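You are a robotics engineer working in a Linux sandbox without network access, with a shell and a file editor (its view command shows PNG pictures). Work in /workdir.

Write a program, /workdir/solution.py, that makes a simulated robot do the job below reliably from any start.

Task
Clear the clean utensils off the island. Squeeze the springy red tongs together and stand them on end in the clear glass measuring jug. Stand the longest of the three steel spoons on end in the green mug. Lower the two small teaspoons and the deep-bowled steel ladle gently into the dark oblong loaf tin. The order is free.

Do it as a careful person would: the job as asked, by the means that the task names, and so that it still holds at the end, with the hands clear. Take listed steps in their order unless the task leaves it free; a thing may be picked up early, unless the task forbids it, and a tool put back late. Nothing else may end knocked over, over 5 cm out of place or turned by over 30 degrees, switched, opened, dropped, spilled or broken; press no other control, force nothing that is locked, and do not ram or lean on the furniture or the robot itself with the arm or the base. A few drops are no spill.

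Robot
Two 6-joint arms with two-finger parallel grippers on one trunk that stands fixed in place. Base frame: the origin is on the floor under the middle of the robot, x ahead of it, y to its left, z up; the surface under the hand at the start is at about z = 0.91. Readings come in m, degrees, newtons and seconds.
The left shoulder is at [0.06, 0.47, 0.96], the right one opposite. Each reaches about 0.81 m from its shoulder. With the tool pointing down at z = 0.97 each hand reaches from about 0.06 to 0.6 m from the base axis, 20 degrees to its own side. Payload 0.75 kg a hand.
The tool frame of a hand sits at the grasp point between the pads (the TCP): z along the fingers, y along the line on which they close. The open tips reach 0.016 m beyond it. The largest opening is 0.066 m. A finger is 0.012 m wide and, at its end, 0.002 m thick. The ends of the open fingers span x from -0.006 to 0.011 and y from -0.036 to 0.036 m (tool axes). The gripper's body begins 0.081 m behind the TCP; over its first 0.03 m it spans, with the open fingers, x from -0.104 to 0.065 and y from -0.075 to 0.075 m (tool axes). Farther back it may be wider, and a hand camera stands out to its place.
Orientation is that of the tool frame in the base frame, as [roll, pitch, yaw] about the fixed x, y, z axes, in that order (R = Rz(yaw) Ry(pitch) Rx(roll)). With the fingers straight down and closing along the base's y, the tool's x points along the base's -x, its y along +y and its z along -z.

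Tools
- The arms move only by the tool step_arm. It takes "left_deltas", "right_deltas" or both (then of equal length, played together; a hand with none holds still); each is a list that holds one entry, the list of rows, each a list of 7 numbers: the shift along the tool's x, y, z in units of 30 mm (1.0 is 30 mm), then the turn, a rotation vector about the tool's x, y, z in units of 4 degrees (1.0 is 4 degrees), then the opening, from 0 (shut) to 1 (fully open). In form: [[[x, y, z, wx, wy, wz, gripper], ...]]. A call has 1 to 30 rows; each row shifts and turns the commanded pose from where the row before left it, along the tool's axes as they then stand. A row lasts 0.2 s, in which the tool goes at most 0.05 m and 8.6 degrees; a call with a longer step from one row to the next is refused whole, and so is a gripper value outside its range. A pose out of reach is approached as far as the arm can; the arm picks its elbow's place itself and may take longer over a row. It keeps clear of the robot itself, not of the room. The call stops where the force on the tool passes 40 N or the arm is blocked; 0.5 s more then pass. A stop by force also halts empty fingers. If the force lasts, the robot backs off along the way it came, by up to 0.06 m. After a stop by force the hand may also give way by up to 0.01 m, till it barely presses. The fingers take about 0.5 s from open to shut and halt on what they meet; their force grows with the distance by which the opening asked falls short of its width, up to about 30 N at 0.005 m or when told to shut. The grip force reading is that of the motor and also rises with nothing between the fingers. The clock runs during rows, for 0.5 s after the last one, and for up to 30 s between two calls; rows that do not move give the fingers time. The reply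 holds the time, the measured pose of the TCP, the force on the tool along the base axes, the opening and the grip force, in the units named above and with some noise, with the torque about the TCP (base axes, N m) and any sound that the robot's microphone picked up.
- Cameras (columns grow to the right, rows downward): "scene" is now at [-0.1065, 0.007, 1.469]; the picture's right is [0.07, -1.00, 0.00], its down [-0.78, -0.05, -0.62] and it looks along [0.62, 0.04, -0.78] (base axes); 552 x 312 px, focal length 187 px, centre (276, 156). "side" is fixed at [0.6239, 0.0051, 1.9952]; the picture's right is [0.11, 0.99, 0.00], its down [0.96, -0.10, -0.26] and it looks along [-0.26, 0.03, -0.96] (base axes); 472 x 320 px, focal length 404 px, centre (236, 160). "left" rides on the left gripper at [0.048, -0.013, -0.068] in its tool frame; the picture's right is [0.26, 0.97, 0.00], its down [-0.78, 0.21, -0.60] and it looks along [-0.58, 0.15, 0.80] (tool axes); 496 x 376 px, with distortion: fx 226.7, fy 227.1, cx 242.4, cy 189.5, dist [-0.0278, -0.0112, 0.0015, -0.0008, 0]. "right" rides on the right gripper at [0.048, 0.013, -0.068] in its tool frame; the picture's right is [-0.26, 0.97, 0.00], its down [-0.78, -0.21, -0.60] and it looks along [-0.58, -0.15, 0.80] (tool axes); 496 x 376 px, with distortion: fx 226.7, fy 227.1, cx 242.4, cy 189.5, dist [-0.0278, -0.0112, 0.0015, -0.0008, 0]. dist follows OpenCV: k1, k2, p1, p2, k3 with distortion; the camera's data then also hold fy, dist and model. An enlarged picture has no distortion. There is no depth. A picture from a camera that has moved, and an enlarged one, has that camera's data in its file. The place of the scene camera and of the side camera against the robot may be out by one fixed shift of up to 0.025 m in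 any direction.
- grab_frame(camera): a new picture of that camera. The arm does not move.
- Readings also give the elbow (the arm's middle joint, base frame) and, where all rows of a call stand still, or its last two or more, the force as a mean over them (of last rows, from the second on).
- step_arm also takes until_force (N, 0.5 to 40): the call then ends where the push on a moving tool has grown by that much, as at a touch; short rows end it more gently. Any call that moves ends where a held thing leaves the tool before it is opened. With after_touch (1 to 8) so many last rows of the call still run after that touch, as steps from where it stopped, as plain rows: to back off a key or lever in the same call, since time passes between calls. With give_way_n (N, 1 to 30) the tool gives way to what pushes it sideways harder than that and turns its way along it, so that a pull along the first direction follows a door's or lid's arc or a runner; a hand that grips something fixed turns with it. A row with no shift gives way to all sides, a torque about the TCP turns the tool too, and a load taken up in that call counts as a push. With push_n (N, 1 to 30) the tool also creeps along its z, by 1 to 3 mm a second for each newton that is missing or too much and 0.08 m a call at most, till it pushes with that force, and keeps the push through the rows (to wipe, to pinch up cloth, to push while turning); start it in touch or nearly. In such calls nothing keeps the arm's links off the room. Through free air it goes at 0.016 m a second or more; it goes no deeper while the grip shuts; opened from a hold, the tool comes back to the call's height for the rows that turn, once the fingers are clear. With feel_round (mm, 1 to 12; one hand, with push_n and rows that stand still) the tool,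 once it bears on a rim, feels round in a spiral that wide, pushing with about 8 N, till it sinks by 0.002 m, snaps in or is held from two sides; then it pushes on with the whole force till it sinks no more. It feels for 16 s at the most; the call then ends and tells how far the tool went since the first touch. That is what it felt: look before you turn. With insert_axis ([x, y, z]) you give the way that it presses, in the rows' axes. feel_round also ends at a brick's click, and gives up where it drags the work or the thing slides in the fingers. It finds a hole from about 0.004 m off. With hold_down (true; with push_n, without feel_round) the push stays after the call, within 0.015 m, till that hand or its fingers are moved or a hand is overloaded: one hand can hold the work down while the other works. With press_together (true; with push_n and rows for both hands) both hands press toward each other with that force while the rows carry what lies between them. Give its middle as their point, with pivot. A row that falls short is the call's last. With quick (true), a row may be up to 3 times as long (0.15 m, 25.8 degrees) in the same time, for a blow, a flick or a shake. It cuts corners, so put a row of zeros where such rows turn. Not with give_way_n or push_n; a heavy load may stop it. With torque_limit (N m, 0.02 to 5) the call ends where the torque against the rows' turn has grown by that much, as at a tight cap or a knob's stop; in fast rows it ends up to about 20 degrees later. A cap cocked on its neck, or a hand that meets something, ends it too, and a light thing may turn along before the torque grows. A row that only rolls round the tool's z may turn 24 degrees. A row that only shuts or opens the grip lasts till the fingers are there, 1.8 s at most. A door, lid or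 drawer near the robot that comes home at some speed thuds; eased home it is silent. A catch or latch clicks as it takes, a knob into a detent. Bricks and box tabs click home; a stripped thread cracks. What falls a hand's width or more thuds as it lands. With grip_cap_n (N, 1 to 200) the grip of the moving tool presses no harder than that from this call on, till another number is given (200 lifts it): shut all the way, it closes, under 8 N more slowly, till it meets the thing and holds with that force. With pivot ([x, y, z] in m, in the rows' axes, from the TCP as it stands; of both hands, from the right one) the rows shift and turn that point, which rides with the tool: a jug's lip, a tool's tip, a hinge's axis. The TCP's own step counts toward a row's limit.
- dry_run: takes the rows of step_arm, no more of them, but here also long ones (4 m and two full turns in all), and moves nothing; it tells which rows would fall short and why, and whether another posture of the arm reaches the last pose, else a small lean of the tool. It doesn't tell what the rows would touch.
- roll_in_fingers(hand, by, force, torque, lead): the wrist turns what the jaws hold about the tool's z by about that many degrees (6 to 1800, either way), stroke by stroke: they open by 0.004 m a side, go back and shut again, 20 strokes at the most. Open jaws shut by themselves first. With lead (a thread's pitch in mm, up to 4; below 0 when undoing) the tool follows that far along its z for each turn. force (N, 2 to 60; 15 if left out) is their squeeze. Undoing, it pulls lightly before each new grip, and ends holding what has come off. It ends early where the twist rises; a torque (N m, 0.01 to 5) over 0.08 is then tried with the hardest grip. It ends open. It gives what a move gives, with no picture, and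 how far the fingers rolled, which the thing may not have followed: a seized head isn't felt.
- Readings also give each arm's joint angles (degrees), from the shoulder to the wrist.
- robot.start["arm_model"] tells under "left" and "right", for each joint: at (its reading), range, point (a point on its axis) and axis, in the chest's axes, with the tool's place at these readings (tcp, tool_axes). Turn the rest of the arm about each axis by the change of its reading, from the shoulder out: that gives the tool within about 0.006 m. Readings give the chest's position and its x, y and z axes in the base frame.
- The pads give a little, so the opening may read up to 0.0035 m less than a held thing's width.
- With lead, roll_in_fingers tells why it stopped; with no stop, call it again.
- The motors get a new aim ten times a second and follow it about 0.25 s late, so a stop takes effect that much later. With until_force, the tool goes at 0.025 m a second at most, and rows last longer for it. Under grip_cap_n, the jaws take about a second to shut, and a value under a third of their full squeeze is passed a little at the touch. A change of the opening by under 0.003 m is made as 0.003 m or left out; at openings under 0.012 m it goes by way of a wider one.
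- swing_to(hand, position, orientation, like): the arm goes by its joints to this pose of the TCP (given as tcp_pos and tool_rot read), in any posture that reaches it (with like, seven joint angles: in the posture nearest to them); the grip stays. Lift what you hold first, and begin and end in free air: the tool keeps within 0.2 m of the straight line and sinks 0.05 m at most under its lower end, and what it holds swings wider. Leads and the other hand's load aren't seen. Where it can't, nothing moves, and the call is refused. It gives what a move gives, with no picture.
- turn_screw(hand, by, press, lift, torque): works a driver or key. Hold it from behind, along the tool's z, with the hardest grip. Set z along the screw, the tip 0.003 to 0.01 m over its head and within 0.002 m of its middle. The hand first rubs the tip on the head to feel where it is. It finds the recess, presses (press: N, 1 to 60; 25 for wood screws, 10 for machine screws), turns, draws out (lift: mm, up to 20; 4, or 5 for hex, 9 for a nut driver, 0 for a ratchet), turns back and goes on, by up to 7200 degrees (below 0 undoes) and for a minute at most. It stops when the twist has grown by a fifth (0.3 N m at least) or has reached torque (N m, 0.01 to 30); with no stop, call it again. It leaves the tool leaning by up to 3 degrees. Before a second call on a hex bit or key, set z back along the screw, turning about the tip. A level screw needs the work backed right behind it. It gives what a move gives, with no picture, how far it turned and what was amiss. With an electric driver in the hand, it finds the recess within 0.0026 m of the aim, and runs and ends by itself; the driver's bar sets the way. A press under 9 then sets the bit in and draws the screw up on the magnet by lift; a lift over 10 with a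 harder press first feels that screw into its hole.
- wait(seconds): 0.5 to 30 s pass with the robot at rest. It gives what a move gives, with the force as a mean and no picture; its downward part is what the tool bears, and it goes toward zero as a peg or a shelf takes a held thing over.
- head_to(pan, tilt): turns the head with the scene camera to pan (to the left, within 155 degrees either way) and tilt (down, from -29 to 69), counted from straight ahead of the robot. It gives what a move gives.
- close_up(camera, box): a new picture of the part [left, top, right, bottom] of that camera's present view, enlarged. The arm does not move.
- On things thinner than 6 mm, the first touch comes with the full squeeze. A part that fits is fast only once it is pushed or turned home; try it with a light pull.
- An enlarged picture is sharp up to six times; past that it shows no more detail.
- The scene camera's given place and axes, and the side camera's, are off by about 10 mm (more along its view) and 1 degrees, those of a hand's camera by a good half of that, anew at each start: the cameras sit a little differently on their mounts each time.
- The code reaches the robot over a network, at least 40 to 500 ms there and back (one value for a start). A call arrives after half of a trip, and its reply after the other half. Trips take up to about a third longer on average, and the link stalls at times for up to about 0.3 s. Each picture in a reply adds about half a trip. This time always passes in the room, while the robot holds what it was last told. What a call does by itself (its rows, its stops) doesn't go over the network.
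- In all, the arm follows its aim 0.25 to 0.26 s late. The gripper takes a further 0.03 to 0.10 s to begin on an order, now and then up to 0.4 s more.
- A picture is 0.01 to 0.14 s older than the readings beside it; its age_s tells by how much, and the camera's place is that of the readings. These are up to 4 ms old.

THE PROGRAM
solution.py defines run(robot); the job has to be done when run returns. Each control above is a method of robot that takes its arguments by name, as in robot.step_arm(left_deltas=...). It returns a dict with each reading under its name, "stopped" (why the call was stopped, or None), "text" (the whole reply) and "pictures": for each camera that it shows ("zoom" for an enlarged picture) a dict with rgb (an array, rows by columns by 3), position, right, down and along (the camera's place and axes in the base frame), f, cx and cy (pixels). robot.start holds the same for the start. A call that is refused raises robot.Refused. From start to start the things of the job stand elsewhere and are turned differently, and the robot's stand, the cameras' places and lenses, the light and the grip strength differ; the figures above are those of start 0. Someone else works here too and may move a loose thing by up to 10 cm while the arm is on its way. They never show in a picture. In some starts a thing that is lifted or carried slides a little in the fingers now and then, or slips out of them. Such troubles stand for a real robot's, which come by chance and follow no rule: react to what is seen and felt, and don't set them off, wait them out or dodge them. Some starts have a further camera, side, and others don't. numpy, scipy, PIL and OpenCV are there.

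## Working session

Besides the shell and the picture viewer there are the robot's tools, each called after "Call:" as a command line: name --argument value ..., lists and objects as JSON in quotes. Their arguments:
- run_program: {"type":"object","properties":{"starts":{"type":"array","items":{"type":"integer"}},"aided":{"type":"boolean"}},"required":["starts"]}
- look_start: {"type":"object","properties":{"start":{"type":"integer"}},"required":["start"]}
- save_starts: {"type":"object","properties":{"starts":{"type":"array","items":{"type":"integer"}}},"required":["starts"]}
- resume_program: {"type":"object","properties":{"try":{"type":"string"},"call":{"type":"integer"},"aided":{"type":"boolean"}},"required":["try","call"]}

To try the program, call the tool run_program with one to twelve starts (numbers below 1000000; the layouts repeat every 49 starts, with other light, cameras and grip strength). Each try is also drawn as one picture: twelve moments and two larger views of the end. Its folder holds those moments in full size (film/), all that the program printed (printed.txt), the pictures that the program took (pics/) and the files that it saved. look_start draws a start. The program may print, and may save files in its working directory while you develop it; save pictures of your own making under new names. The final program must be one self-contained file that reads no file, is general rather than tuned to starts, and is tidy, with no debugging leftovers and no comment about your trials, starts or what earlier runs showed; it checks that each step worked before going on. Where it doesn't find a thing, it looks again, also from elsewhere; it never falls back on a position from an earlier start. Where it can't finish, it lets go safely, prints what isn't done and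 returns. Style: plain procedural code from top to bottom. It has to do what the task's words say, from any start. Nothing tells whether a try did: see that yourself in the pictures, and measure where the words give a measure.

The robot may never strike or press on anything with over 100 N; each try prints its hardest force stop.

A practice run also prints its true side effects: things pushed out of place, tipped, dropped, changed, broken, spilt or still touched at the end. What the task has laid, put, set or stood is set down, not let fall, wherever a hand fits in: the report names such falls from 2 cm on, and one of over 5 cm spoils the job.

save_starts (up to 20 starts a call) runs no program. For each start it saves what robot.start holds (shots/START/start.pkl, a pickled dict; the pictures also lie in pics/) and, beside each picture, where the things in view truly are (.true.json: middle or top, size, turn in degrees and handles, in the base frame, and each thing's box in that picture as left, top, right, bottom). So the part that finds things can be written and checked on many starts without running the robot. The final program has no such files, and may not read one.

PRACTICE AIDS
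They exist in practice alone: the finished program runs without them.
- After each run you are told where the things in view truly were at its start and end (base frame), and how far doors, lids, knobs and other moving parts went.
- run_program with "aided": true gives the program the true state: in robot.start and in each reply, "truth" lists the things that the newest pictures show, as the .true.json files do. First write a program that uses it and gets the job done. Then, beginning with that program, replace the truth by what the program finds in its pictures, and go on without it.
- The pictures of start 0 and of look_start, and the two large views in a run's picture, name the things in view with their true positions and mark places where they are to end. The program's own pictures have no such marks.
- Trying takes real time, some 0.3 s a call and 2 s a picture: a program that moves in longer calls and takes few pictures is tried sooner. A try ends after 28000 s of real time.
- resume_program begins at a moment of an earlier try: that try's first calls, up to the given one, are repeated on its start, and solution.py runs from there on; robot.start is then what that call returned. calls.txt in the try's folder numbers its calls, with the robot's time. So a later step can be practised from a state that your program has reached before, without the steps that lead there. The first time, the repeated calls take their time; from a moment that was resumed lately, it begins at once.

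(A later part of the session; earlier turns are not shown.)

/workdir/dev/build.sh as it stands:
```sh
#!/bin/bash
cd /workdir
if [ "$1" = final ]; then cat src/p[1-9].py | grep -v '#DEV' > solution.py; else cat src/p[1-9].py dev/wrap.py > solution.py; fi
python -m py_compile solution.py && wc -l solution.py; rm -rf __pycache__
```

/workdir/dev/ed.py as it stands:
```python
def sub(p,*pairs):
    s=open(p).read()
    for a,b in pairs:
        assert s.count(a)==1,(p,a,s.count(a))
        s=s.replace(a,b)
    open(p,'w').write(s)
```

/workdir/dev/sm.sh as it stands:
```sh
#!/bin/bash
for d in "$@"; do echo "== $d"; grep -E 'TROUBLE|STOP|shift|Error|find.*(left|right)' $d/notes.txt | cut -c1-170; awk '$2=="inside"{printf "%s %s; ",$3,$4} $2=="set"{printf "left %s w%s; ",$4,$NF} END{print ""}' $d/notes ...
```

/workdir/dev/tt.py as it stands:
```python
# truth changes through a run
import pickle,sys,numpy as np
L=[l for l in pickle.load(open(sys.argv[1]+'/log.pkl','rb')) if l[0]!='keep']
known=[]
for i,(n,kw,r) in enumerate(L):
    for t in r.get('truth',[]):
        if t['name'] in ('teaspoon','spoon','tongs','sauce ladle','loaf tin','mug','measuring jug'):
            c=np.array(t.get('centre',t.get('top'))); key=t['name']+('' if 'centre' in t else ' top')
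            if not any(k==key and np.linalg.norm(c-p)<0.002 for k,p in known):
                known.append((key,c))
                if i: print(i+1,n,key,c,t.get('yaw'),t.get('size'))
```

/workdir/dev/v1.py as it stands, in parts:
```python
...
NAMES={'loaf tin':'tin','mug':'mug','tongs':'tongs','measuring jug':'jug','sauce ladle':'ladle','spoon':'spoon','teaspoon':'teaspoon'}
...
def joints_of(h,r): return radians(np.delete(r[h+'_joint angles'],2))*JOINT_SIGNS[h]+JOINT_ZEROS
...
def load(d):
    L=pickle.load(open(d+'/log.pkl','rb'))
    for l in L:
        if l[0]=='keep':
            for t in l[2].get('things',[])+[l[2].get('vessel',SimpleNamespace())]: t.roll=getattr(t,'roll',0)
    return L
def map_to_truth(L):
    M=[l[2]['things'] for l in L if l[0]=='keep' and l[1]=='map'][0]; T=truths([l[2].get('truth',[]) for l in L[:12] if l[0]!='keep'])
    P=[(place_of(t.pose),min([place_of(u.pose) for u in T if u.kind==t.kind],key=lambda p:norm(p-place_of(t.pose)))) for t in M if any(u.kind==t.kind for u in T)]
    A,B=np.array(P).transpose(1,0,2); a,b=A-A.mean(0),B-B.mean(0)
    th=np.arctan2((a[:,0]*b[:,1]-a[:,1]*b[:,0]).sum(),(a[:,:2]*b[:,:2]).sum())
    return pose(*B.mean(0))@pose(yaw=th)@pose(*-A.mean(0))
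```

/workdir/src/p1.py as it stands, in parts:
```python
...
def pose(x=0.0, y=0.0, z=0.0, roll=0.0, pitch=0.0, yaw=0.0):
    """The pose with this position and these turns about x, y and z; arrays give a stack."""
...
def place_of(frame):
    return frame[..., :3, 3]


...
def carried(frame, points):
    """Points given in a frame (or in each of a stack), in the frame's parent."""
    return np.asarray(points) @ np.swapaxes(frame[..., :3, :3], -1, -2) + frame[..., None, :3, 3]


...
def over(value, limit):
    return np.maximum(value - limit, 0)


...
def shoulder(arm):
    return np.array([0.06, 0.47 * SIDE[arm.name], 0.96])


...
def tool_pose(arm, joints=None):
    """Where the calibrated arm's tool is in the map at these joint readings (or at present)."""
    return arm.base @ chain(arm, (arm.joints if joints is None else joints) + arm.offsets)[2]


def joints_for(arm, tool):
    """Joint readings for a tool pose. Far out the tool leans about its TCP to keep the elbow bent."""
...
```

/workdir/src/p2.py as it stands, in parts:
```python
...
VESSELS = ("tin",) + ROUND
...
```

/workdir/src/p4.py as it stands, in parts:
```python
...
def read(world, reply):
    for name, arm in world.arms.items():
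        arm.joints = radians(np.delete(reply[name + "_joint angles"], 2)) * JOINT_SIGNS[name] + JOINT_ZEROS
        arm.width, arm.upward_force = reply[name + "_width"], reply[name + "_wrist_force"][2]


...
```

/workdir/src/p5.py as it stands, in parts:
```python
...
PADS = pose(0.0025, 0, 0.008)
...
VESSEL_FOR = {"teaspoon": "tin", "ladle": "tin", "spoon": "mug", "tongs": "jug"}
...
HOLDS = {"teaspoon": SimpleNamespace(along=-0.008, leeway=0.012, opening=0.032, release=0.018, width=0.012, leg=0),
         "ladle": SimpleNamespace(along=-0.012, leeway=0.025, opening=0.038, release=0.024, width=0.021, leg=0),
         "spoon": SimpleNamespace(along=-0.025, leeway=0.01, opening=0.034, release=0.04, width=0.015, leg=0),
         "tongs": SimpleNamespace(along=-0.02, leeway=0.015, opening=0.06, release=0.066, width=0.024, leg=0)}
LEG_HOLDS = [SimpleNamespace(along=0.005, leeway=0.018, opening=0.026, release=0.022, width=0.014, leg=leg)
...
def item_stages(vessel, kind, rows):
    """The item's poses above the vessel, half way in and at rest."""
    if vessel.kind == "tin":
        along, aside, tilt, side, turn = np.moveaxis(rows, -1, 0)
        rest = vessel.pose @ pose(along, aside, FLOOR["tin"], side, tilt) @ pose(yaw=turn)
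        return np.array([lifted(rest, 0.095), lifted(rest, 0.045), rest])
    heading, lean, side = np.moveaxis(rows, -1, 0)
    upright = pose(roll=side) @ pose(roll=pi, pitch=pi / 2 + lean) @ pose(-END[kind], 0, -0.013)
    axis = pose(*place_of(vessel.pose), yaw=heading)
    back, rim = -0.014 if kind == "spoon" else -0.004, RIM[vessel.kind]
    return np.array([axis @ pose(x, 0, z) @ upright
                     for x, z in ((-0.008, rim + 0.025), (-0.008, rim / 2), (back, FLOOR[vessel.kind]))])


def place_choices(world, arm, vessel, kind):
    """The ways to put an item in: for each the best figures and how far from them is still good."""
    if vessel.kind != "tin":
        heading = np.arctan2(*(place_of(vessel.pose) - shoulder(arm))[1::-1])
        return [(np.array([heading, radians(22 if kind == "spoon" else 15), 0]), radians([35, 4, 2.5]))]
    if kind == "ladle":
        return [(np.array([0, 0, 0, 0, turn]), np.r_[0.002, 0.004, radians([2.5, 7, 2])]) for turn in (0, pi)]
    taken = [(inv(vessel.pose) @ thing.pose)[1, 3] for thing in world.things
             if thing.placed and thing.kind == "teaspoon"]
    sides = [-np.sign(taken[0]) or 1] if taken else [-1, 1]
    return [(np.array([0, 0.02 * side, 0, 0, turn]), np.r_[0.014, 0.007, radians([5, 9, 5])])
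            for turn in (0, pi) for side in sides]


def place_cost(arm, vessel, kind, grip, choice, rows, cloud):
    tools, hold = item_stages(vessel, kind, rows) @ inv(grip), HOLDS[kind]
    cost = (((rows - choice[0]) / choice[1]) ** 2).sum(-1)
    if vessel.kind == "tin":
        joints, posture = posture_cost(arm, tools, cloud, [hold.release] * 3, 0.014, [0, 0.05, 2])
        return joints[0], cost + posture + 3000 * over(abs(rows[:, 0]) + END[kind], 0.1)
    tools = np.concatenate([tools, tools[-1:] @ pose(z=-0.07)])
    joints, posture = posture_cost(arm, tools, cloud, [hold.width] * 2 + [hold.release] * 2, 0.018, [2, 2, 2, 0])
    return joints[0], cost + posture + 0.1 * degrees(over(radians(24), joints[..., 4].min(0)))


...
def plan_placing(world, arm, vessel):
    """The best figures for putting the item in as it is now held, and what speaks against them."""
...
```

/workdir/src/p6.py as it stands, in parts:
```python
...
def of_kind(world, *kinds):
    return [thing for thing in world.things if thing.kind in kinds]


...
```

```bash
cd /workdir && export OMP_NUM_THREADS=1; dev/sm.sh runs/013*; grep -v ' lower ' runs/013_start66/notes.txt | tail -28 | cut -c1-200; python dev/tt.py runs/013_start66 | tail -14;  python dev/tt.py runs/013_start63 | grep -E ' (spoon|mug)'; grep ' way ' runs/013*/notes.txt | awk '$NF>0.004' | cut -c1-120
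```

```text
== runs/013_start55
left 0.0082 w0.0058; teaspoon 0.81; left 0.0124 w0.0066; teaspoon 0.86; left 0.0066 w0.0118; ladle 0.61; left -0.0026 w0.0088; spoon 0.63; left 0.01 w0.0118; tongs 0.57; 
== runs/013_start56
97 TROUBLE the teaspoon is not where it was
left 0.0057 w0.005; teaspoon 0.9; left 0.0074 w0.0066; teaspoon 0.85; left 0.0105 w0.0133; ladle 0.6; left 0.0054 w0.009; spoon 0.57; left 0.0081 w0.0114; tongs 0.95; 
== runs/013_start60
58 TROUBLE the teaspoon is not where it was
left 0.0081 w0.0063; teaspoon 0.87; left 0.0015 w0.0025; teaspoon 0.84; left 0.0081 w0.012; ladle 0.71; left 0.0003 w0.009; spoon 0.47; left 0.0155 w0.0118; tongs 0.84; 
== runs/013_start63
90 TROUBLE the teaspoon is not where it was
left 0.0135 w0.0061; teaspoon 0.89; left 0.0126 w0.0059; teaspoon 0.9; left 0.0088 w0.0134; ladle 0.57; left 0.0018 w0.0086; spoon 0.58; left 0.0088 w0.012; tongs 0.85; 
== runs/013_start66
57 TROUBLE the teaspoon is not where it was
left 0.0055 w0.0057; teaspoon 0.54; left 0.0102 w0.0062; teaspoon 0.87; left 0.0057 w0.0116; ladle 0.64; left -0.0007 w0.0089; spoon 0.58; left 0.0115 w0.0111; tongs 0.9; 
== runs/013_start73
194 shift tongs [ 0.444 -0.161  0.91 ] [ 0.514 -0.151  0.91 ] 0.2 ('right', 0, 1, array([0.006, 0.022, 0.021, 0.003]))
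left 0.0101 w0.0058; teaspoon 0.6; left 0.0101 w0.0058; teaspoon 0.5; left 0.0063 w0.0133; ladle 0.46; left -0.0004 w0.0093; spoon 0.55; left 0.0117 w0.0119; tongs 0.91; 
217 sidestep [0. 0. 0.] 0.0 0.0 0.035 0.035
217 way None [0 0] 0 0.0
219 look 0.01 tongs 0.67 0 [-0.0027  0.0013  0.    ]
221 look 0.004 tongs 0.62 0 [-0.     -0.0062  0.    ]
222 down [-0.0012  0.0025  0.0003]
223 down [ 0.0014 -0.0018 -0.0004]
225 touch 0.0001 [ 0.0017 -0.0027  0.0052]
226 shut 0.0113 [ 0.0005 -0.0005 -0.0014]
226 sidestep [0. 0. 0.] 0.0 0.0 0.035 0.035
229 held tongs 0 0.0113 0.92 0.14 [ 4.  1. -1. 48. -0.]
229 placing 96.5 [ 0.571 -0.179  0.059]
229 way tongs [0.16  0.025] 0 0.0
233 held tongs 0 0.0111 0.99 0.65 [-6.  0.  1.  6. -0.]
233 there jug 0.58 1.0 0.0018
233 placing 91.1 [ 0.611 -0.291  0.039]
233 way tongs [0.025 0.05 ] 0 0.0
236 held tongs 0 0.0111 1.02 0.99 [-1.  1.  2. -0. -0.]
236 there jug 0.58 1.0 0.001
237 in [ 0.0015 -0.0006 -0.0018] -4.4 0.0111
238 in [-0.0008  0.0012  0.0011] -12.2 0.0111
239 in [ 0.0032 -0.0036 -0.0021] 3.3 0.0111
243 relieved 0.0085 -9.0
243 set down 0.0115 [ 0.0036 -0.0036  0.0055] 0.0111
245 way None [0 0] 0 0.004
248 inside tongs 0.9 [ 2.739  0.584 -0.197]
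248 way None [0 0] 0 0.0
251 there tin 0.82 1.0 0.0028
251 cpu 93.115357196
203 step_arm spoon [0.708 0.179 0.997] 174.0 [0.189, 0.039, 0.018]
205 step_arm spoon [0.712 0.179 0.993] 174.0 [0.189, 0.039, 0.018]
226 step_arm tongs [ 0.475 -0.232  0.925] -108.0 [0.269, 0.045, 0.03]
227 step_arm tongs [ 0.474 -0.236  1.022] -112.0 [0.269, 0.045, 0.03]
230 step_arm tongs [ 0.553 -0.092  1.197] 44.0 [0.269, 0.045, 0.03]
231 step_arm tongs [0.547 0.021 1.201] 59.0 [0.269, 0.045, 0.03]
234 step_arm tongs [0.531 0.012 1.179] 63.0 [0.269, 0.045, 0.03]
237 step_arm tongs [0.534 0.01  1.185] 60.0 [0.269, 0.045, 0.03]
238 step_arm tongs [0.529 0.011 1.101] 73.0 [0.269, 0.045, 0.03]
239 step_arm tongs [0.537 0.009 1.06 ] 69.0 [0.269, 0.045, 0.03]
240 step_arm tongs [0.536 0.01  1.057] 70.0 [0.269, 0.045, 0.03]
241 step_arm tongs [0.536 0.01  1.054] 69.0 [0.269, 0.045, 0.03]
242 step_arm tongs [0.536 0.01  1.052] 70.0 [0.269, 0.045, 0.03]
244 step_arm tongs [5.360e-01 1.000e-03 1.051e+00] 42.0 [0.269, 0.045, 0.03]
182 step_arm spoon [0.44  0.199 0.919] 70.0 [0.189, 0.039, 0.018]
183 step_arm spoon [0.436 0.198 1.026] 71.0 [0.189, 0.039, 0.018]
186 step_arm spoon [0.664 0.045 1.122] 126.0 [0.189, 0.039, 0.018]
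187 close_up spoon [0.664 0.045 1.119] 127.0 [0.189, 0.039, 0.018]
189 step_arm spoon [0.668 0.046 1.12 ] 124.0 [0.189, 0.039, 0.018]
190 step_arm spoon [0.671 0.048 1.052] 120.0 [0.189, 0.039, 0.018]
191 step_arm spoon [0.665 0.049 1.024] 124.0 [0.189, 0.039, 0.018]
192 step_arm spoon [0.665 0.049 1.021] 124.0 [0.189, 0.039, 0.018]
193 step_arm spoon [0.666 0.049 1.016] 124.0 [0.189, 0.039, 0.018]
194 step_arm spoon [0.665 0.049 1.011] 124.0 [0.189, 0.039, 0.018]
195 step_arm spoon [0.666 0.05  1.007] 124.0 [0.189, 0.039, 0.018]
198 step_arm spoon [0.675 0.036 0.999] 124.0 [0.189, 0.039, 0.018]
```

```bash
cd /workdir && export OMP_NUM_THREADS=1; cat > dev/tg.py <<'E'
# tongs: grip place, force, swing
exec(open('dev/v1.py').read())
for d in sys.argv[1:]:
    try: L=load(d)
    except Exception as e: continue
    out=[];last=None
    for l in L:
        if l[0]!='keep': 
            if 'left_grip_force' in l[2]: last=l[2]
        elif l[1]=='grip' and l[2]['kind']=='tongs':
            g=l[2]['grip']; p=carried(inv(g),[place_of(PADS)])[0]; a=l[2]['arm']
            out=[a,'along %.0f up %.0f'%(p[0]*1000,p[2]*1000),'F',last[a+'_grip_force'],'w',last[a+'_width']]
        elif l[1]=='held' and l[2]['kind']=='tongs':
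            s=Rotation.from_matrix((inv(l[2]['grip'])@l[2]['fit'])[:3,:3]).as_rotvec(); out+=['| sw %.0f'%degrees(s[1])]
    print(d,*out)
E
python dev/tg.py runs/0{09,10,11,12,13}*
```

```text
runs/009_start0 right along -15 up 14 F 30.0 w 0.0115 | sw -0 | sw 0
runs/009_start16 left along -31 up 14 F 22.7 w 0.0121 | sw -0 | sw 4
runs/009_start33 right along -19 up 13 F 29.2 w 0.0113 | sw 1 | sw -0
runs/010_start0 right along -19 up 13 F 30.9 w 0.0115 | sw -0 | sw 1
runs/010_start15 right along -14 up 14 F 32.7 w 0.0112 | sw -3 | sw 2
runs/010_start2 right along -29 up 15 F 21.8 w 0.012 | sw -0 | sw 3
runs/010_start20 right along -18 up 11 F 33.0 w 0.0116 | sw -0 | sw 0
runs/010_start41 left along -16 up 15 F 31.1 w 0.0114 | sw -1 | sw -2
runs/010_start43 right along -3 up 16 F 33.1 w 0.0108 | sw 0 | sw 3
runs/011_start54 right along -26 up 13 F 20.4 w 0.0119 | sw -0 | sw 0
runs/011_start59 right along -13 up 14 F 29.0 w 0.0114 | sw 0 | sw 0
runs/011_start61 left along -20 up 14 F 25.3 w 0.0119 | sw -1 | sw 1
runs/011_start67
runs/011_start70 right along -25 up 14 F 33.4 w 0.0116 | sw -2 | sw 2
runs/012_start53 right along -22 up 15 F 21.0 w 0.0118 | sw 0 | sw 4
runs/012_start57 right along -20 up 15 F 29.8 w 0.0118 | sw -0 | sw 0
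runs/012_start58 right along -20 up 13 F 32.8 w 0.0118 | sw -1 | sw 1
runs/012_start60 right along -27 up 15 F 23.4 w 0.012 | sw -0 | sw 57
runs/012_start67 right along -29 up 15 F 27.5 w 0.0118 | sw -1 | sw 4
runs/013_start55 right along -20 up 13 F 31.3 w 0.012 | sw -1 | sw 7 | sw 0
runs/013_start56 right along -8 up 10 F 22.3 w 0.0114 | sw 1 | sw -0
runs/013_start60 right along -22 up 15 F 23.3 w 0.0118 | sw -2 | sw 11 | sw 2
runs/013_start63 right along -32 up 15 F 20.8 w 0.012 | sw -1 | sw 4
runs/013_start66 right along -13 up 14 F 33.0 w 0.0113 | sw 48 | sw 6 | sw -0
runs/013_start73 right along -23 up 12 F 31.5 w 0.0119 | sw 4 | sw 1
```

```bash
cd /workdir && export OMP_NUM_THREADS=1; cat > dev/sl2.py <<'E'
# true displacement of the load's middle in the tool's axes while it is carried
exec(open('dev/v1.py').read())
TN={v:k for k,v in NAMES.items()}
for d in sys.argv[1:]:
    try: L=load(d)
    except Exception as e: continue
    A={l[2]['arm'].name:l[2]['arm'] for l in L if l[0]=='keep' and l[1]=='arm'}; X=map_to_truth(L)
    cur=None;n=0
    for l in L:
        if l[0]=='keep':
            if l[1]=='grip': cur=(l[2]['arm'],l[2]['kind']); prev=None; k=0
            continue
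        n+=1; r=l[2]
        if cur and l[0]=='step_arm':
            a,kind=cur; rows=np.array(l[1].get(a+'_deltas',[[[0]*7]])[0])
            if rows[-1,6]>0.01 or l[1].get('grip_cap_n')==7: cur=None; continue
            t=X@tool_pose(A[a],joints_of(a,r))
            c=[np.array(u['centre']) for u in r.get('truth',[]) if u['name']==TN[kind] and 'centre' in u]
            if not c: continue
            p=min(carried(inv(t),c),key=norm)*1000
            if prev is not None and norm(p-prev)>6.5: print(d,n,kind,a,prev,'->',p,'w %.4f'%r[a+'_width'],'n',len(rows),(r['stopped'] or '')[:50])
            prev=p
E
python dev/sl2.py runs/0{09,10,11,12,13}*
```

```text
runs/009_start0 153 ladle right [-6.9 -5.7 -8.6] -> [ -3.  -21.6   1.7] w 0.0000 n 4 
runs/009_start16 263 tongs left [37.7  3.4 13.6] -> [33.  -2.  16.5] w 0.0121 n 28 
runs/010_start2 175 spoon left [35.6  0.9  6.3] -> [29.5 -1.   0.7] w 0.0091 n 25 
runs/010_start43 280 tongs right [ 5.1 -1.3  9.4] -> [ 1.  -0.8 15.4] w 0.0108 n 21 
runs/011_start61 177 spoon left [27.8  0.5  5.4] -> [21.1 -2.5  3.4] w 0.0080 n 24 
runs/011_start67 200 spoon left [32.9 -1.4 12.6] -> [48.7 14.9 78.6] w 0.0012 n 18 
runs/012_start57 67 teaspoon left [8.9 1.7 7.3] -> [13.2 -2.3 12.3] w 0.0056 n 17 
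runs/012_start57 102 teaspoon left [10.   0.8  6.6] -> [12.6 -1.1 12.5] w 0.0056 n 10 
runs/012_start57 208 tongs right [-21.8  -3.6   6.8] -> [-22.2  -1.4   0.1] w 0.0118 n 30 
runs/012_start60 69 teaspoon left [13.4  3.2 16.1] -> [15.6 -3.  17.7] w 0.0060 n 30 
runs/012_start60 108 teaspoon left [22.6  2.7 17.7] -> [24.2 -3.9 18.3] w 0.0065 n 30 
runs/012_start60 223 tongs right [-26.8  -4.6   5.1] -> [-27.7  -0.4  30.7] w 0.0118 n 26 
runs/012_start60 228 tongs right [-27.5   0.3  33.1] -> [-41.5  -4.3  13.9] w 0.0090 n 9 stopped in row 9 (right hand): the force on the to
runs/012_start60 230 tongs right [-41.5  -3.3  14.3] -> [-43.2  -5.6   7.5] w 0.0090 n 15 
runs/012_start60 231 tongs right [-43.2  -5.6   7.5] -> [-43.2  -6.7  -5.6] w 0.0090 n 6 
runs/012_start67 250 tongs right [-29.5  -6.7   3.8] -> [-35.    0.8   7.3] w 0.0120 n 27 
runs/013_start55 69 teaspoon right [-7.9  1.6  6.5] -> [-12.2   0.6  15. ] w 0.0050 n 11 
runs/013_start55 143 ladle right [-15.6  -4.  -14.9] -> [ -5.3  -2.9 -12. ] w 0.0118 n 12 
runs/013_start55 217 tongs right [-28.1  -4.7   7.3] -> [-21.2  -2.9   7.3] w 0.0118 n 26 
runs/013_start60 84 teaspoon left [19.3  3.3 17.8] -> [18.8 -4.1 16.1] w 0.0060 n 30 
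runs/013_start60 122 teaspoon left [14.8  0.1 20.6] -> [15.7 -7.9 17.4] w 0.0020 n 30 
runs/013_start60 235 tongs right [-19.2  -4.6   5.9] -> [-19.7   0.1  12.9] w 0.0118 n 26 
runs/013_start63 64 teaspoon left [10.3 -2.8 12.6] -> [12.7  6.9 19.6] w 0.0057 n 30 
runs/013_start63 186 spoon left [24.9 -2.7  5.7] -> [19.3 -7.6  3. ] w 0.0082 n 20 
runs/013_start66 230 tongs right [-9.8  0.2 18.2] -> [-3.7 -3.6 22.9] w 0.0111 n 30 
```

```bash
cd /workdir && export OMP_NUM_THREADS=1; python - <<'E'
exec(open('dev/ed.py').read())
sub('src/p5.py',
('''"tongs": SimpleNamespace(along=-0.02, leeway=0.015,''','''"tongs": SimpleNamespace(along=-0.014, leeway=0.015,'''),
('''    return np.array([axis @ pose(x, 0, z) @ upright
''','''    return np.array([axis @ pose(x * np.sign(lean), 0, z) @ upright
'''),
('''        heading = np.arctan2(*(place_of(vessel.pose) - shoulder(arm))[1::-1])
        return [(np.array([heading, radians(22 if kind == "spoon" else 15), 0]), radians([35, 4, 2.5]))]
''','''        heading = np.arctan2(*(place_of(vessel.pose) - shoulder(arm))[1::-1])
        return [(np.array([heading, way * radians(22 if kind == "spoon" else 15), 0]), radians([35, 4, 2.5]))
                for way in ((1, -1) if arm.load else (1,))]
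'''),
('''    return joints[0], cost + posture + 0.1 * degrees(over(radians(24), joints[..., 4].min(0)))
''','''    return joints[0], cost + posture + 0.1 * degrees(over(radians(24), joints[..., 4].min(0))) + 8 * (rows[:, 1] < 0)
'''))
E
cat > dev/c66.py <<'E'
# placing plans for swung loads
exec(open('dev/v1.py').read())
np.set_printoptions(precision=2,suppress=True,linewidth=200)
for d in sys.argv[1:]:
  L=load(d); A={l[2]['arm'].name:l[2]['arm'] for l in L if l[0]=='keep' and l[1]=='arm'}
  M=[l[2]['things'] for l in L if l[0]=='keep' and l[1]=='map'][0]
  G=[l[2] for l in L if l[0]=='keep' and l[1]=='grip']; H=[l[2] for l in L if l[0]=='keep' and l[1]=='held']
  for kind in ('teaspoon','ladle','spoon','tongs'):
    hs=[h for h in H if h['kind']==kind]; g=[g for g in G if g['kind']==kind][-1]
    arm=A[g['arm']]
    item=[t for t in M if t.kind==kind][0]; item.roll=hs[-1]['roll']
    w=SimpleNamespace(things=[t for t in M if t.kind in VESSELS+(kind,'tongs')]); arm.load=item; arm.hold=HOLDS[kind]; arm.opening=0
    arm.joints=joints_for(arm,hs[-2]['tool']); out=[]
    down=1 if g['grip'][0,0]<0 else -1
    for s in (-.5,0,0.25,0.5,0.75,1,1.3):
        arm.grip=PADS@pose(pitch=s*down)@inv(PADS)@g['grip']
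        f,c=plan_placing(w,arm,of_kind(w,VESSEL_FOR[kind])[0]); out.append('%.0f(%.0f)'%(c,degrees(f[1 if len(f)==3 else 2])))
    print(d,kind,'%.2f'%(arm.grip[2,0]),*out)
E
python dev/c66.py runs/013_start{66,56,55,60} runs/010_start41
```

```text
runs/013_start66 teaspoon 1.00 2(-1) 2(1) 3(-3) 12(-14) 25(-18) 59(-23) 104(-28)
runs/013_start66 ladle 0.98 5(-4) 0(0) 1(2) 20(10) 61(-10) 110(-13) 172(-14)
runs/013_start66 spoon 0.92 152(39) 2(20) 8(12) 11(-18) 9(-21) 9(-21) 12(-27)
runs/013_start66 tongs 0.97 100(10) 8(7) 14(-9) 11(-15) 11(-21) 20(-29) 42(-38)
runs/013_start56 teaspoon 1.00 23(14) 5(3) 7(-8) 16(-13) 36(-25) 73(-29) 128(-33)
runs/013_start56 ladle 1.00 0(0) 0(0) 3(1) 33(-10) 57(7) 124(17) 248(11)
runs/013_start56 spoon 0.95 107(16) 3(17) 12(9) 10(-20) 9(-21) 9(-21) 14(-30)
runs/013_start56 tongs 0.97 119(16) 9(4) 9(-15) 10(-18) 15(-24) 25(-31) 49(-40)
runs/013_start55 teaspoon 1.00 36(22) 7(4) 7(-6) 15(-12) 32(-23) 63(-34) 110(-33)
runs/013_start55 ladle 0.96 28(-13) 0(0) 0(0) 7(5) 45(14) 92(14) 181(1)
runs/013_start55 spoon 0.98 35(9) 1(22) 1(22) 8(12) 9(-22) 9(-22) 9(-22)
runs/013_start55 tongs 0.98 64(9) 1(13) 6(6) 8(-15) 8(-15) 11(-22) 26(-31)
runs/013_start60 teaspoon 1.00 11(9) 2(1) 4(-7) 16(-11) 36(-24) 86(-18) 137(-25)
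runs/013_start60 ladle 0.97 3(1) 0(0) 0(0) 14(-9) 54(-2) 75(11) 225(10)
runs/013_start60 spoon 0.98 54(34) 1(22) 1(22) 2(18) 9(-22) 9(-22) 9(-22)
runs/013_start60 tongs 0.94 174(10) 1(13) 8(5) 9(-13) 8(-15) 11(-21) 24(-30)
runs/010_start41 teaspoon 0.97 3(-2) 2(0) 2(1) 5(-6) 15(-9) 32(-22) 73(-36)
runs/010_start41 ladle 1.00 2(-0) 0(0) 14(9) 46(7) 94(14) 154(13) 266(12)
runs/010_start41 spoon 0.98 53(32) 1(22) 3(16) 13(-17) 9(-22) 9(-22) 10(-27)
runs/010_start41 tongs 0.94 195(8) 2(14) 8(5) 9(-13) 9(-15) 11(-21) 24(-31)
```

```bash
cd /workdir && dev/build.sh; grep -h ' placing ' runs/0{09,10,11,12,13}*/notes.txt | awk '{print $3}' | sort -n | tail -12 | tr '\n' ' '
```

```text
1472 solution.py
8.0 9.0 10.4 12.2 13.0 13.3 15.1 24.9 25.2 29.6 91.1 96.5 
```

Call:
run_program --starts '[50,52,62,68,76,78]' --aided true

```text
start 50: the program ran to its end; ended at 388 s after 229 calls; force stops 0; side effects: none; picture: runs/014_start50/film.png
truly, at the start (base frame, m): tongs middle [0.405, -0.185, 0.925], turned 90.0 degrees; measuring jug top [0.519, -0.051, 0.917], turned 90.0 degrees; spoon middle [0.442, 0.116, 0.919], turned -24.0 degrees; mug top [0.638, 0.117, 0.917], turned 118.0 degrees; teaspoon middle [0.49, 0.285, 0.917], turned 157.0 degrees; loaf tin middle [0.3, -0.08, 0.945], turned -90.0 degrees; teaspoon middle [0.263, 0.25, 0.917], turned 98.0 degrees; sauce ladle middle [0.552, -0.283, 0.94], turned 94.0 degrees; measuring jug middle [0.519, -0.074, 0.969], turned 90.0 degrees; mug middle [0.63, 0.133, 0.957], turned 118.0 degrees; split vanilla pod middle [0.605, 0.229, 0.912], turned -98.0 degrees
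truly, at the end (base frame, m): tongs middle [0.563, -0.045, 1.049], turned -157.0 degrees; measuring jug top [0.519, -0.051, 0.917], turned 90.0 degrees; spoon middle [0.652, 0.094, 0.992], turned 125.0 degrees; mug top [0.638, 0.117, 0.917], turned 118.0 degrees; teaspoon middle [0.29, -0.079, 0.921], turned -88.0 degrees; loaf tin middle [0.3, -0.081, 0.945], turned -90.0 degrees; teaspoon middle [0.325, -0.078, 0.921], turned 91.0 degrees; sauce ladle middle [0.314, -0.078, 0.938], turned 89.0 degrees; torch gas knob middle [0.525, 0.695, 1.058], turned to 0.0 degrees (shut 0.0, open 90.0); sugar bowl middle [0.545, 0.45, 0.946], turned -90.0 degrees; kitchen torch middle [0.534, 0.669, 0.98], turned -70.0 degrees; baked custard middle [0.56, 0.565, 0.934], turned -60.0 degrees
truly, parts that move: torch gas knob turns from 0 (shut) to 90 (open) degrees: 0 at the start, 0 to 0 on the way, 0 at the end; torch igniter slides from 0 (shut) to 5 (open) mm: -0 at the start, -0 to -0 on the way, -0 at the end; kitchen timer dial turns from 0 (shut) to 355 (open) degrees: 0 at the start, 0 to 0 on the way, 0 at the end

start 52: the program ran to its end; ended at 485 s after 233 calls; force stops 0; side effects: none; picture: runs/014_start52/film.png
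truly, at the start (base frame, m): tongs middle [0.416, -0.248, 0.925], turned 90.0 degrees; measuring jug top [0.58, -0.13, 0.917], turned -90.0 degrees; spoon middle [0.416, 0.019, 0.919], turned 80.0 degrees; mug top [0.532, 0.074, 0.917], turned -108.0 degrees; teaspoon middle [0.504, 0.205, 0.917], turned -121.0 degrees; loaf tin middle [0.3, -0.13, 0.945], turned -90.0 degrees; teaspoon middle [0.302, 0.209, 0.917], turned -13.0 degrees; sauce ladle middle [0.51, -0.366, 0.94], turned 72.0 degrees; mug middle [0.527, 0.057, 0.957], turned -108.0 degrees; measuring jug middle [0.58, -0.107, 0.969], turned -90.0 degrees; split vanilla pod middle [0.605, 0.179, 0.912], turned -98.0 degrees
truly, at the end (base frame, m): tongs middle [0.624, -0.138, 1.049], turned -176.0 degrees; measuring jug top [0.58, -0.13, 0.917], turned -90.0 degrees; spoon middle [0.547, 0.053, 0.993], turned 124.0 degrees; mug top [0.533, 0.076, 0.917], turned -107.0 degrees; teaspoon middle [0.319, -0.131, 0.921], turned -89.0 degrees; loaf tin middle [0.298, -0.131, 0.945], turned -90.0 degrees; teaspoon middle [0.284, -0.127, 0.921], turned -90.0 degrees; sauce ladle middle [0.308, -0.134, 0.942], turned 89.0 degrees; sugar bowl middle [0.545, 0.4, 0.946], turned -90.0 degrees; kitchen torch middle [0.535, 0.619, 0.98], turned -70.0 degrees; baked custard middle [0.56, 0.515, 0.934], turned -60.0 degrees
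truly, parts that move: torch gas knob turns from 0 (shut) to 90 (open) degrees: 0 at the start, 0 to 0 on the way, 0 at the end; torch igniter slides from 0 (shut) to 5 (open) mm: -0 at the start, -0 to -0 on the way, -0 at the end; kitchen timer dial turns from 0 (shut) to 355 (open) degrees: 0 at the start, 0 to 0 on the way, 0 at the end

start 62: the program ran to its end; ended at 418 s after 250 calls; force stops 0; side effects: none; picture: runs/014_start62/film.png
truly, at the start (base frame, m): tongs middle [0.538, -0.205, 0.925], turned 101.0 degrees; measuring jug top [0.68, -0.08, 0.917], turned -90.0 degrees; spoon middle [0.507, 0.119, 0.919], turned -89.0 degrees; mug top [0.632, 0.153, 0.917], turned 106.0 degrees; teaspoon middle [0.463, 0.263, 0.917], turned -178.0 degrees; loaf tin middle [0.4, -0.08, 0.945], turned -90.0 degrees; teaspoon middle [0.37, 0.091, 0.917], turned 171.0 degrees; sauce ladle middle [0.63, -0.28, 0.94], turned 90.0 degrees; mug middle [0.627, 0.17, 0.957], turned 106.0 degrees
truly, at the end (base frame, m): tongs middle [0.681, -0.092, 1.052], turned 96.0 degrees; measuring jug top [0.68, -0.08, 0.917], turned -90.0 degrees; spoon middle [0.657, 0.143, 0.993], turned 154.0 degrees; mug top [0.632, 0.153, 0.917], turned 106.0 degrees; teaspoon middle [0.388, -0.067, 0.921], turned -93.0 degrees; loaf tin middle [0.399, -0.081, 0.945], turned -90.0 degrees; teaspoon middle [0.423, -0.069, 0.921], turned -97.0 degrees; sauce ladle middle [0.398, -0.087, 0.943], turned 91.0 degrees; sugar bowl middle [0.645, 0.45, 0.946], turned -90.0 degrees
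truly, parts that move: torch gas knob turns from 0 (shut) to 90 (open) degrees: 0 at the start, 0 to 0 on the way, 0 at the end; kitchen timer dial turns from 0 (shut) to 355 (open) degrees: 0 at the start, 0 to 0 on the way, 0 at the end
Setback: the spoon is not where it was.

start 68: the program ran to its end; ended at 419 s after 228 calls; force stops 0; side effects: none; picture: runs/014_start68/film.png
truly, at the start (base frame, m): tongs middle [0.405, -0.185, 0.925], turned 90.0 degrees; measuring jug top [0.605, -0.004, 0.917], turned 10.0 degrees; spoon middle [0.403, 0.202, 0.919], turned 84.0 degrees; mug top [0.545, 0.137, 0.917], turned 93.0 degrees; teaspoon middle [0.46, 0.19, 0.917], turned -90.0 degrees; loaf tin middle [0.282, -0.05, 0.945], turned 91.0 degrees; teaspoon middle [0.279, 0.225, 0.917], turned 155.0 degrees; sauce ladle middle [0.514, -0.273, 0.94], turned -100.0 degrees; mug middle [0.544, 0.155, 0.957], turned 93.0 degrees; measuring jug middle [0.582, -0.008, 0.969], turned 10.0 degrees; split vanilla pod middle [0.605, 0.229, 0.912], turned -98.0 degrees
truly, at the end (base frame, m): tongs middle [0.627, -0.002, 1.053], turned -150.0 degrees; measuring jug top [0.605, -0.004, 0.917], turned 10.0 degrees; spoon middle [0.559, 0.114, 0.992], turned 125.0 degrees; mug top [0.545, 0.137, 0.917], turned 93.0 degrees; teaspoon middle [0.3, -0.052, 0.921], turned -90.0 degrees; loaf tin middle [0.282, -0.051, 0.945], turned 91.0 degrees; teaspoon middle [0.269, -0.052, 0.921], turned 91.0 degrees; sauce ladle middle [0.273, -0.044, 0.938], turned -96.0 degrees; sugar bowl middle [0.545, 0.45, 0.946], turned -90.0 degrees; torch gas knob middle [0.525, 0.695, 1.058], turned to 0.0 degrees (shut 0.0, open 90.0); baked custard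 middle [0.56, 0.565, 0.934], turned -60.0 degrees; kitchen torch middle [0.534, 0.669, 0.98], turned -70.0 degrees
truly, parts that move: torch gas knob turns from 0 (shut) to 90 (open) degrees: 0 at the start, 0 to 0 on the way, 0 at the end; torch igniter slides from 0 (shut) to 5 (open) mm: -0 at the start, -0 to -0 on the way, -0 at the end; kitchen timer dial turns from 0 (shut) to 355 (open) degrees: 0 at the start, 0 to 0 on the way, 0 at the end

start 76: the program ran to its end; ended at 421 s after 243 calls; force stops 0; side effects: none; picture: runs/014_start76/film.png
truly, at the start (base frame, m): tongs middle [0.455, -0.035, 0.925], turned 90.0 degrees; measuring jug top [0.63, 0.07, 0.917], turned -90.0 degrees; spoon middle [0.44, 0.28, 0.919], turned -90.0 degrees; mug top [0.705, 0.272, 0.917], turned 79.0 degrees; teaspoon middle [0.494, 0.307, 0.917], turned 86.0 degrees; loaf tin middle [0.333, 0.012, 0.945], turned 87.0 degrees; teaspoon middle [0.328, 0.25, 0.917], turned -48.0 degrees; sauce ladle middle [0.561, -0.136, 0.94], turned -116.0 degrees; measuring jug middle [0.63, 0.093, 0.969], turned -90.0 degrees
truly, at the end (base frame, m): tongs middle [0.627, 0.041, 1.053], turned 101.0 degrees; measuring jug top [0.63, 0.07, 0.917], turned -90.0 degrees; spoon middle [0.732, 0.271, 0.993], turned -177.0 degrees; mug top [0.705, 0.272, 0.917], turned 79.0 degrees; teaspoon middle [0.35, 0.01, 0.921], turned 87.0 degrees; loaf tin middle [0.333, 0.012, 0.945], turned 86.0 degrees; teaspoon middle [0.317, 0.014, 0.921], turned -93.0 degrees; sauce ladle middle [0.342, 0.018, 0.942], turned -84.0 degrees; sugar bowl middle [0.595, 0.6, 0.946], turned -90.0 degrees
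truly, parts that move: kitchen timer dial turns from 0 (shut) to 355 (open) degrees: 0 at the start, 0 to 0 on the way, 0 at the end

start 78: the program ran to its end; ended at 542 s after 250 calls; force stops 0; side effects: none; picture: runs/014_start78/film.png
truly, at the start (base frame, m): tongs middle [0.433, -0.179, 0.925], turned -87.0 degrees; measuring jug top [0.58, -0.08, 0.917], turned -90.0 degrees; spoon middle [0.39, 0.13, 0.919], turned -90.0 degrees; mug top [0.571, 0.082, 0.917], turned 101.0 degrees; teaspoon middle [0.455, 0.189, 0.917], turned -98.0 degrees; loaf tin middle [0.293, -0.121, 0.945], turned 106.0 degrees; teaspoon middle [0.293, 0.236, 0.917], turned 72.0 degrees; sauce ladle middle [0.533, -0.286, 0.94], turned -81.0 degrees; measuring jug middle [0.58, -0.057, 0.969], turned -90.0 degrees; mug middle [0.567, 0.1, 0.957], turned 101.0 degrees; split vanilla pod middle [0.605, 0.229, 0.912], turned -98.0 degrees
truly, at the end (base frame, m): tongs middle [0.61, -0.053, 1.05], turned -123.0 degrees; measuring jug top [0.58, -0.08, 0.917], turned -90.0 degrees; spoon middle [0.596, 0.069, 0.993], turned 165.0 degrees; mug top [0.571, 0.082, 0.917], turned 101.0 degrees; teaspoon middle [0.274, -0.117, 0.921], turned -75.0 degrees; loaf tin middle [0.291, -0.122, 0.945], turned 105.0 degrees; teaspoon middle [0.321, -0.117, 0.921], turned -76.0 degrees; sauce ladle middle [0.295, -0.123, 0.944], turned -74.0 degrees; torch gas knob middle [0.525, 0.695, 1.058], turned to 0.0 degrees (shut 0.0, open 90.0); sugar bowl middle [0.545, 0.45, 0.946], turned -90.0 degrees; kitchen torch middle [0.534, 0.669, 0.98], turned -70.0 degrees; baked custard middle [0.56, 0.565, 0.934], turned -60.0 degrees
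truly, parts that move: torch gas knob turns from 0 (shut) to 90 (open) degrees: 0 at the start, 0 to 0 on the way, 0 at the end; torch igniter slides from 0 (shut) to 5 (open) mm: -0 at the start, -0 to -0 on the way, -0 at the end; kitchen timer dial turns from 0 (shut) to 355 (open) degrees: 0 at the start, 0 to 0 on the way, 0 at the end
```

```bash
cd /workdir && export OMP_NUM_THREADS=1; cat > dev/au.py <<'E'
# audit: nudges of vessels and bystanders, falls at release
import pickle,sys,numpy as np
for d in sys.argv[1:]:
    try: L=[l for l in pickle.load(open(d+'/log.pkl','rb')) if l[0]!='keep']
    except Exception: continue
    notes=[x.split(' ',2) for x in open(d+'/notes.txt').read().split('\n') if x[:1].isdigit()]
    def ctx(i):
        k=[n[2].split()[0] for n in notes if int(n[0])<=i and n[1]=='plan']; s=[n[1] for n in notes if int(n[0])<i and n[1] in('look','down','touch','shut','held','in','set','inside','way','plan')]
        return (k[-1] if k else '')+':'+(s[-1] if s else '')
    known={};out=[];zs={}
    for i,(n,kw,r) in enumerate(L):
        for t in r.get('truth',[]):
            nm=t['name']
            if nm in('teaspoon','spoon','tongs','sauce ladle'):
                if 'centre' in t: zs.setdefault(nm,[]).append((i+1,np.array(t['centre'])))
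                continue
            if nm in('mug','measuring jug') and 'top' not in t: continue
            c=np.array(t.get('centre',t.get('top'))); 
            P=known.setdefault(nm,[]); 
            if nm=='ramekin' or not P:
                if all(np.linalg.norm(c-p)>0.04 for p in P): P.append(c); continue
            j=int(np.argmin([np.linalg.norm(c-p) for p in P])); e=np.linalg.norm(c-P[j])
            if e>0.0035: out.append('%s %.0fmm@%d(%s)'%(nm,e*1000,i+1,ctx(i+1))); P[j]=c
    falls=[]
    for n in notes:
        if n[1]=='set':
            i=int(n[0]); k=ctx(i).split(':')[0]; nm={'ladle':'sauce ladle'}.get(k,k)
            b=[(j,c) for j,c in zs.get(nm,[]) if j==i]; a=[(j,c) for j,c in zs.get(nm,[]) if i<j<=i+3]
            if b and a:
                r=L[i-1][2]; h='left' if 'left_deltas' in L[i-1][1] else 'right'
                c=min((c for j,c in b),key=lambda c:np.linalg.norm(c-r[h+'_tcp_pos'])); j=a[-1][0]
                c2=min((x for jj,x in a if jj==j),key=lambda x:np.linalg.norm((x-c)[:2])); falls.append('%s %.0f'%(k[:3],(c[2]-c2[2])*1000))
    print(d[5:],'| falls',' '.join(falls),'|','; '.join(out))
E
python dev/au.py runs/01[234]*; dev/sm.sh runs/014* | grep -v '^left'
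```

```text
012_start53 | falls tea 0 tea 3 lad 0 spo 13 ton 3 | 
012_start57 | falls tea 1 tea 1 lad 9 spo 6 ton 0 | 
012_start58 | falls tea 1 tea 0 lad 3 spo 8 ton 0 | 
012_start60 | falls tea 0 tea 0 lad 0 spo 2 | measuring jug 61mm@223(tongs:held)
012_start67 | falls tea 0 tea 1 lad 1 spo 6 ton 4 | loaf tin 4mm@79(teaspoon:set)
013_start55 | falls tea 0 tea 0 lad 3 spo 5 ton 4 | 
013_start56 | falls tea 0 tea 2 lad 4 spo 15 ton 0 | loaf tin 4mm@81(teaspoon:set)
013_start60 | falls tea 0 tea 3 lad 3 spo 5 ton 0 | 
013_start63 | falls tea 0 tea 0 lad 0 spo 8 ton 1 | 
013_start66 | falls tea 1 tea 1 lad 2 spo 3 ton 1 | 
013_start73 | falls tea 0 tea 0 lad 0 spo 7 ton -1 | 
014_start50 | falls tea 1 tea 0 lad 17 spo 13 ton 2 | 
014_start52 | falls tea 1 tea 0 lad 13 spo 7 ton 3 | 
014_start62 | falls tea 3 tea 6 lad 4 spo 16 ton 1 | 
014_start68 | falls tea 1 tea 1 lad 15 spo 9 ton 0 | 
014_start76 | falls tea 0 tea 0 lad 12 spo 15 ton 0 | 
014_start78 | falls tea 0 tea 0 lad 0 spo 7 ton 2 | 
== runs/014_start50
== runs/014_start52
== runs/014_start62
166 TROUBLE the spoon is not where it was
== runs/014_start68
== runs/014_start76
190 shift tongs [ 0.453 -0.034  0.91 ] [0.473 0.036 0.91 ] 8.9 ('right', 0, 1, array([-0.021, -0.415, -0.04 , -0.009]))
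== runs/014_start78
194 shift tongs [ 0.42  -0.184  0.91 ] [ 0.47  -0.194  0.91 ] 0.3 ('right', 0, 1, array([ 0.007,  0.049,  0.   , -0.004]))
```

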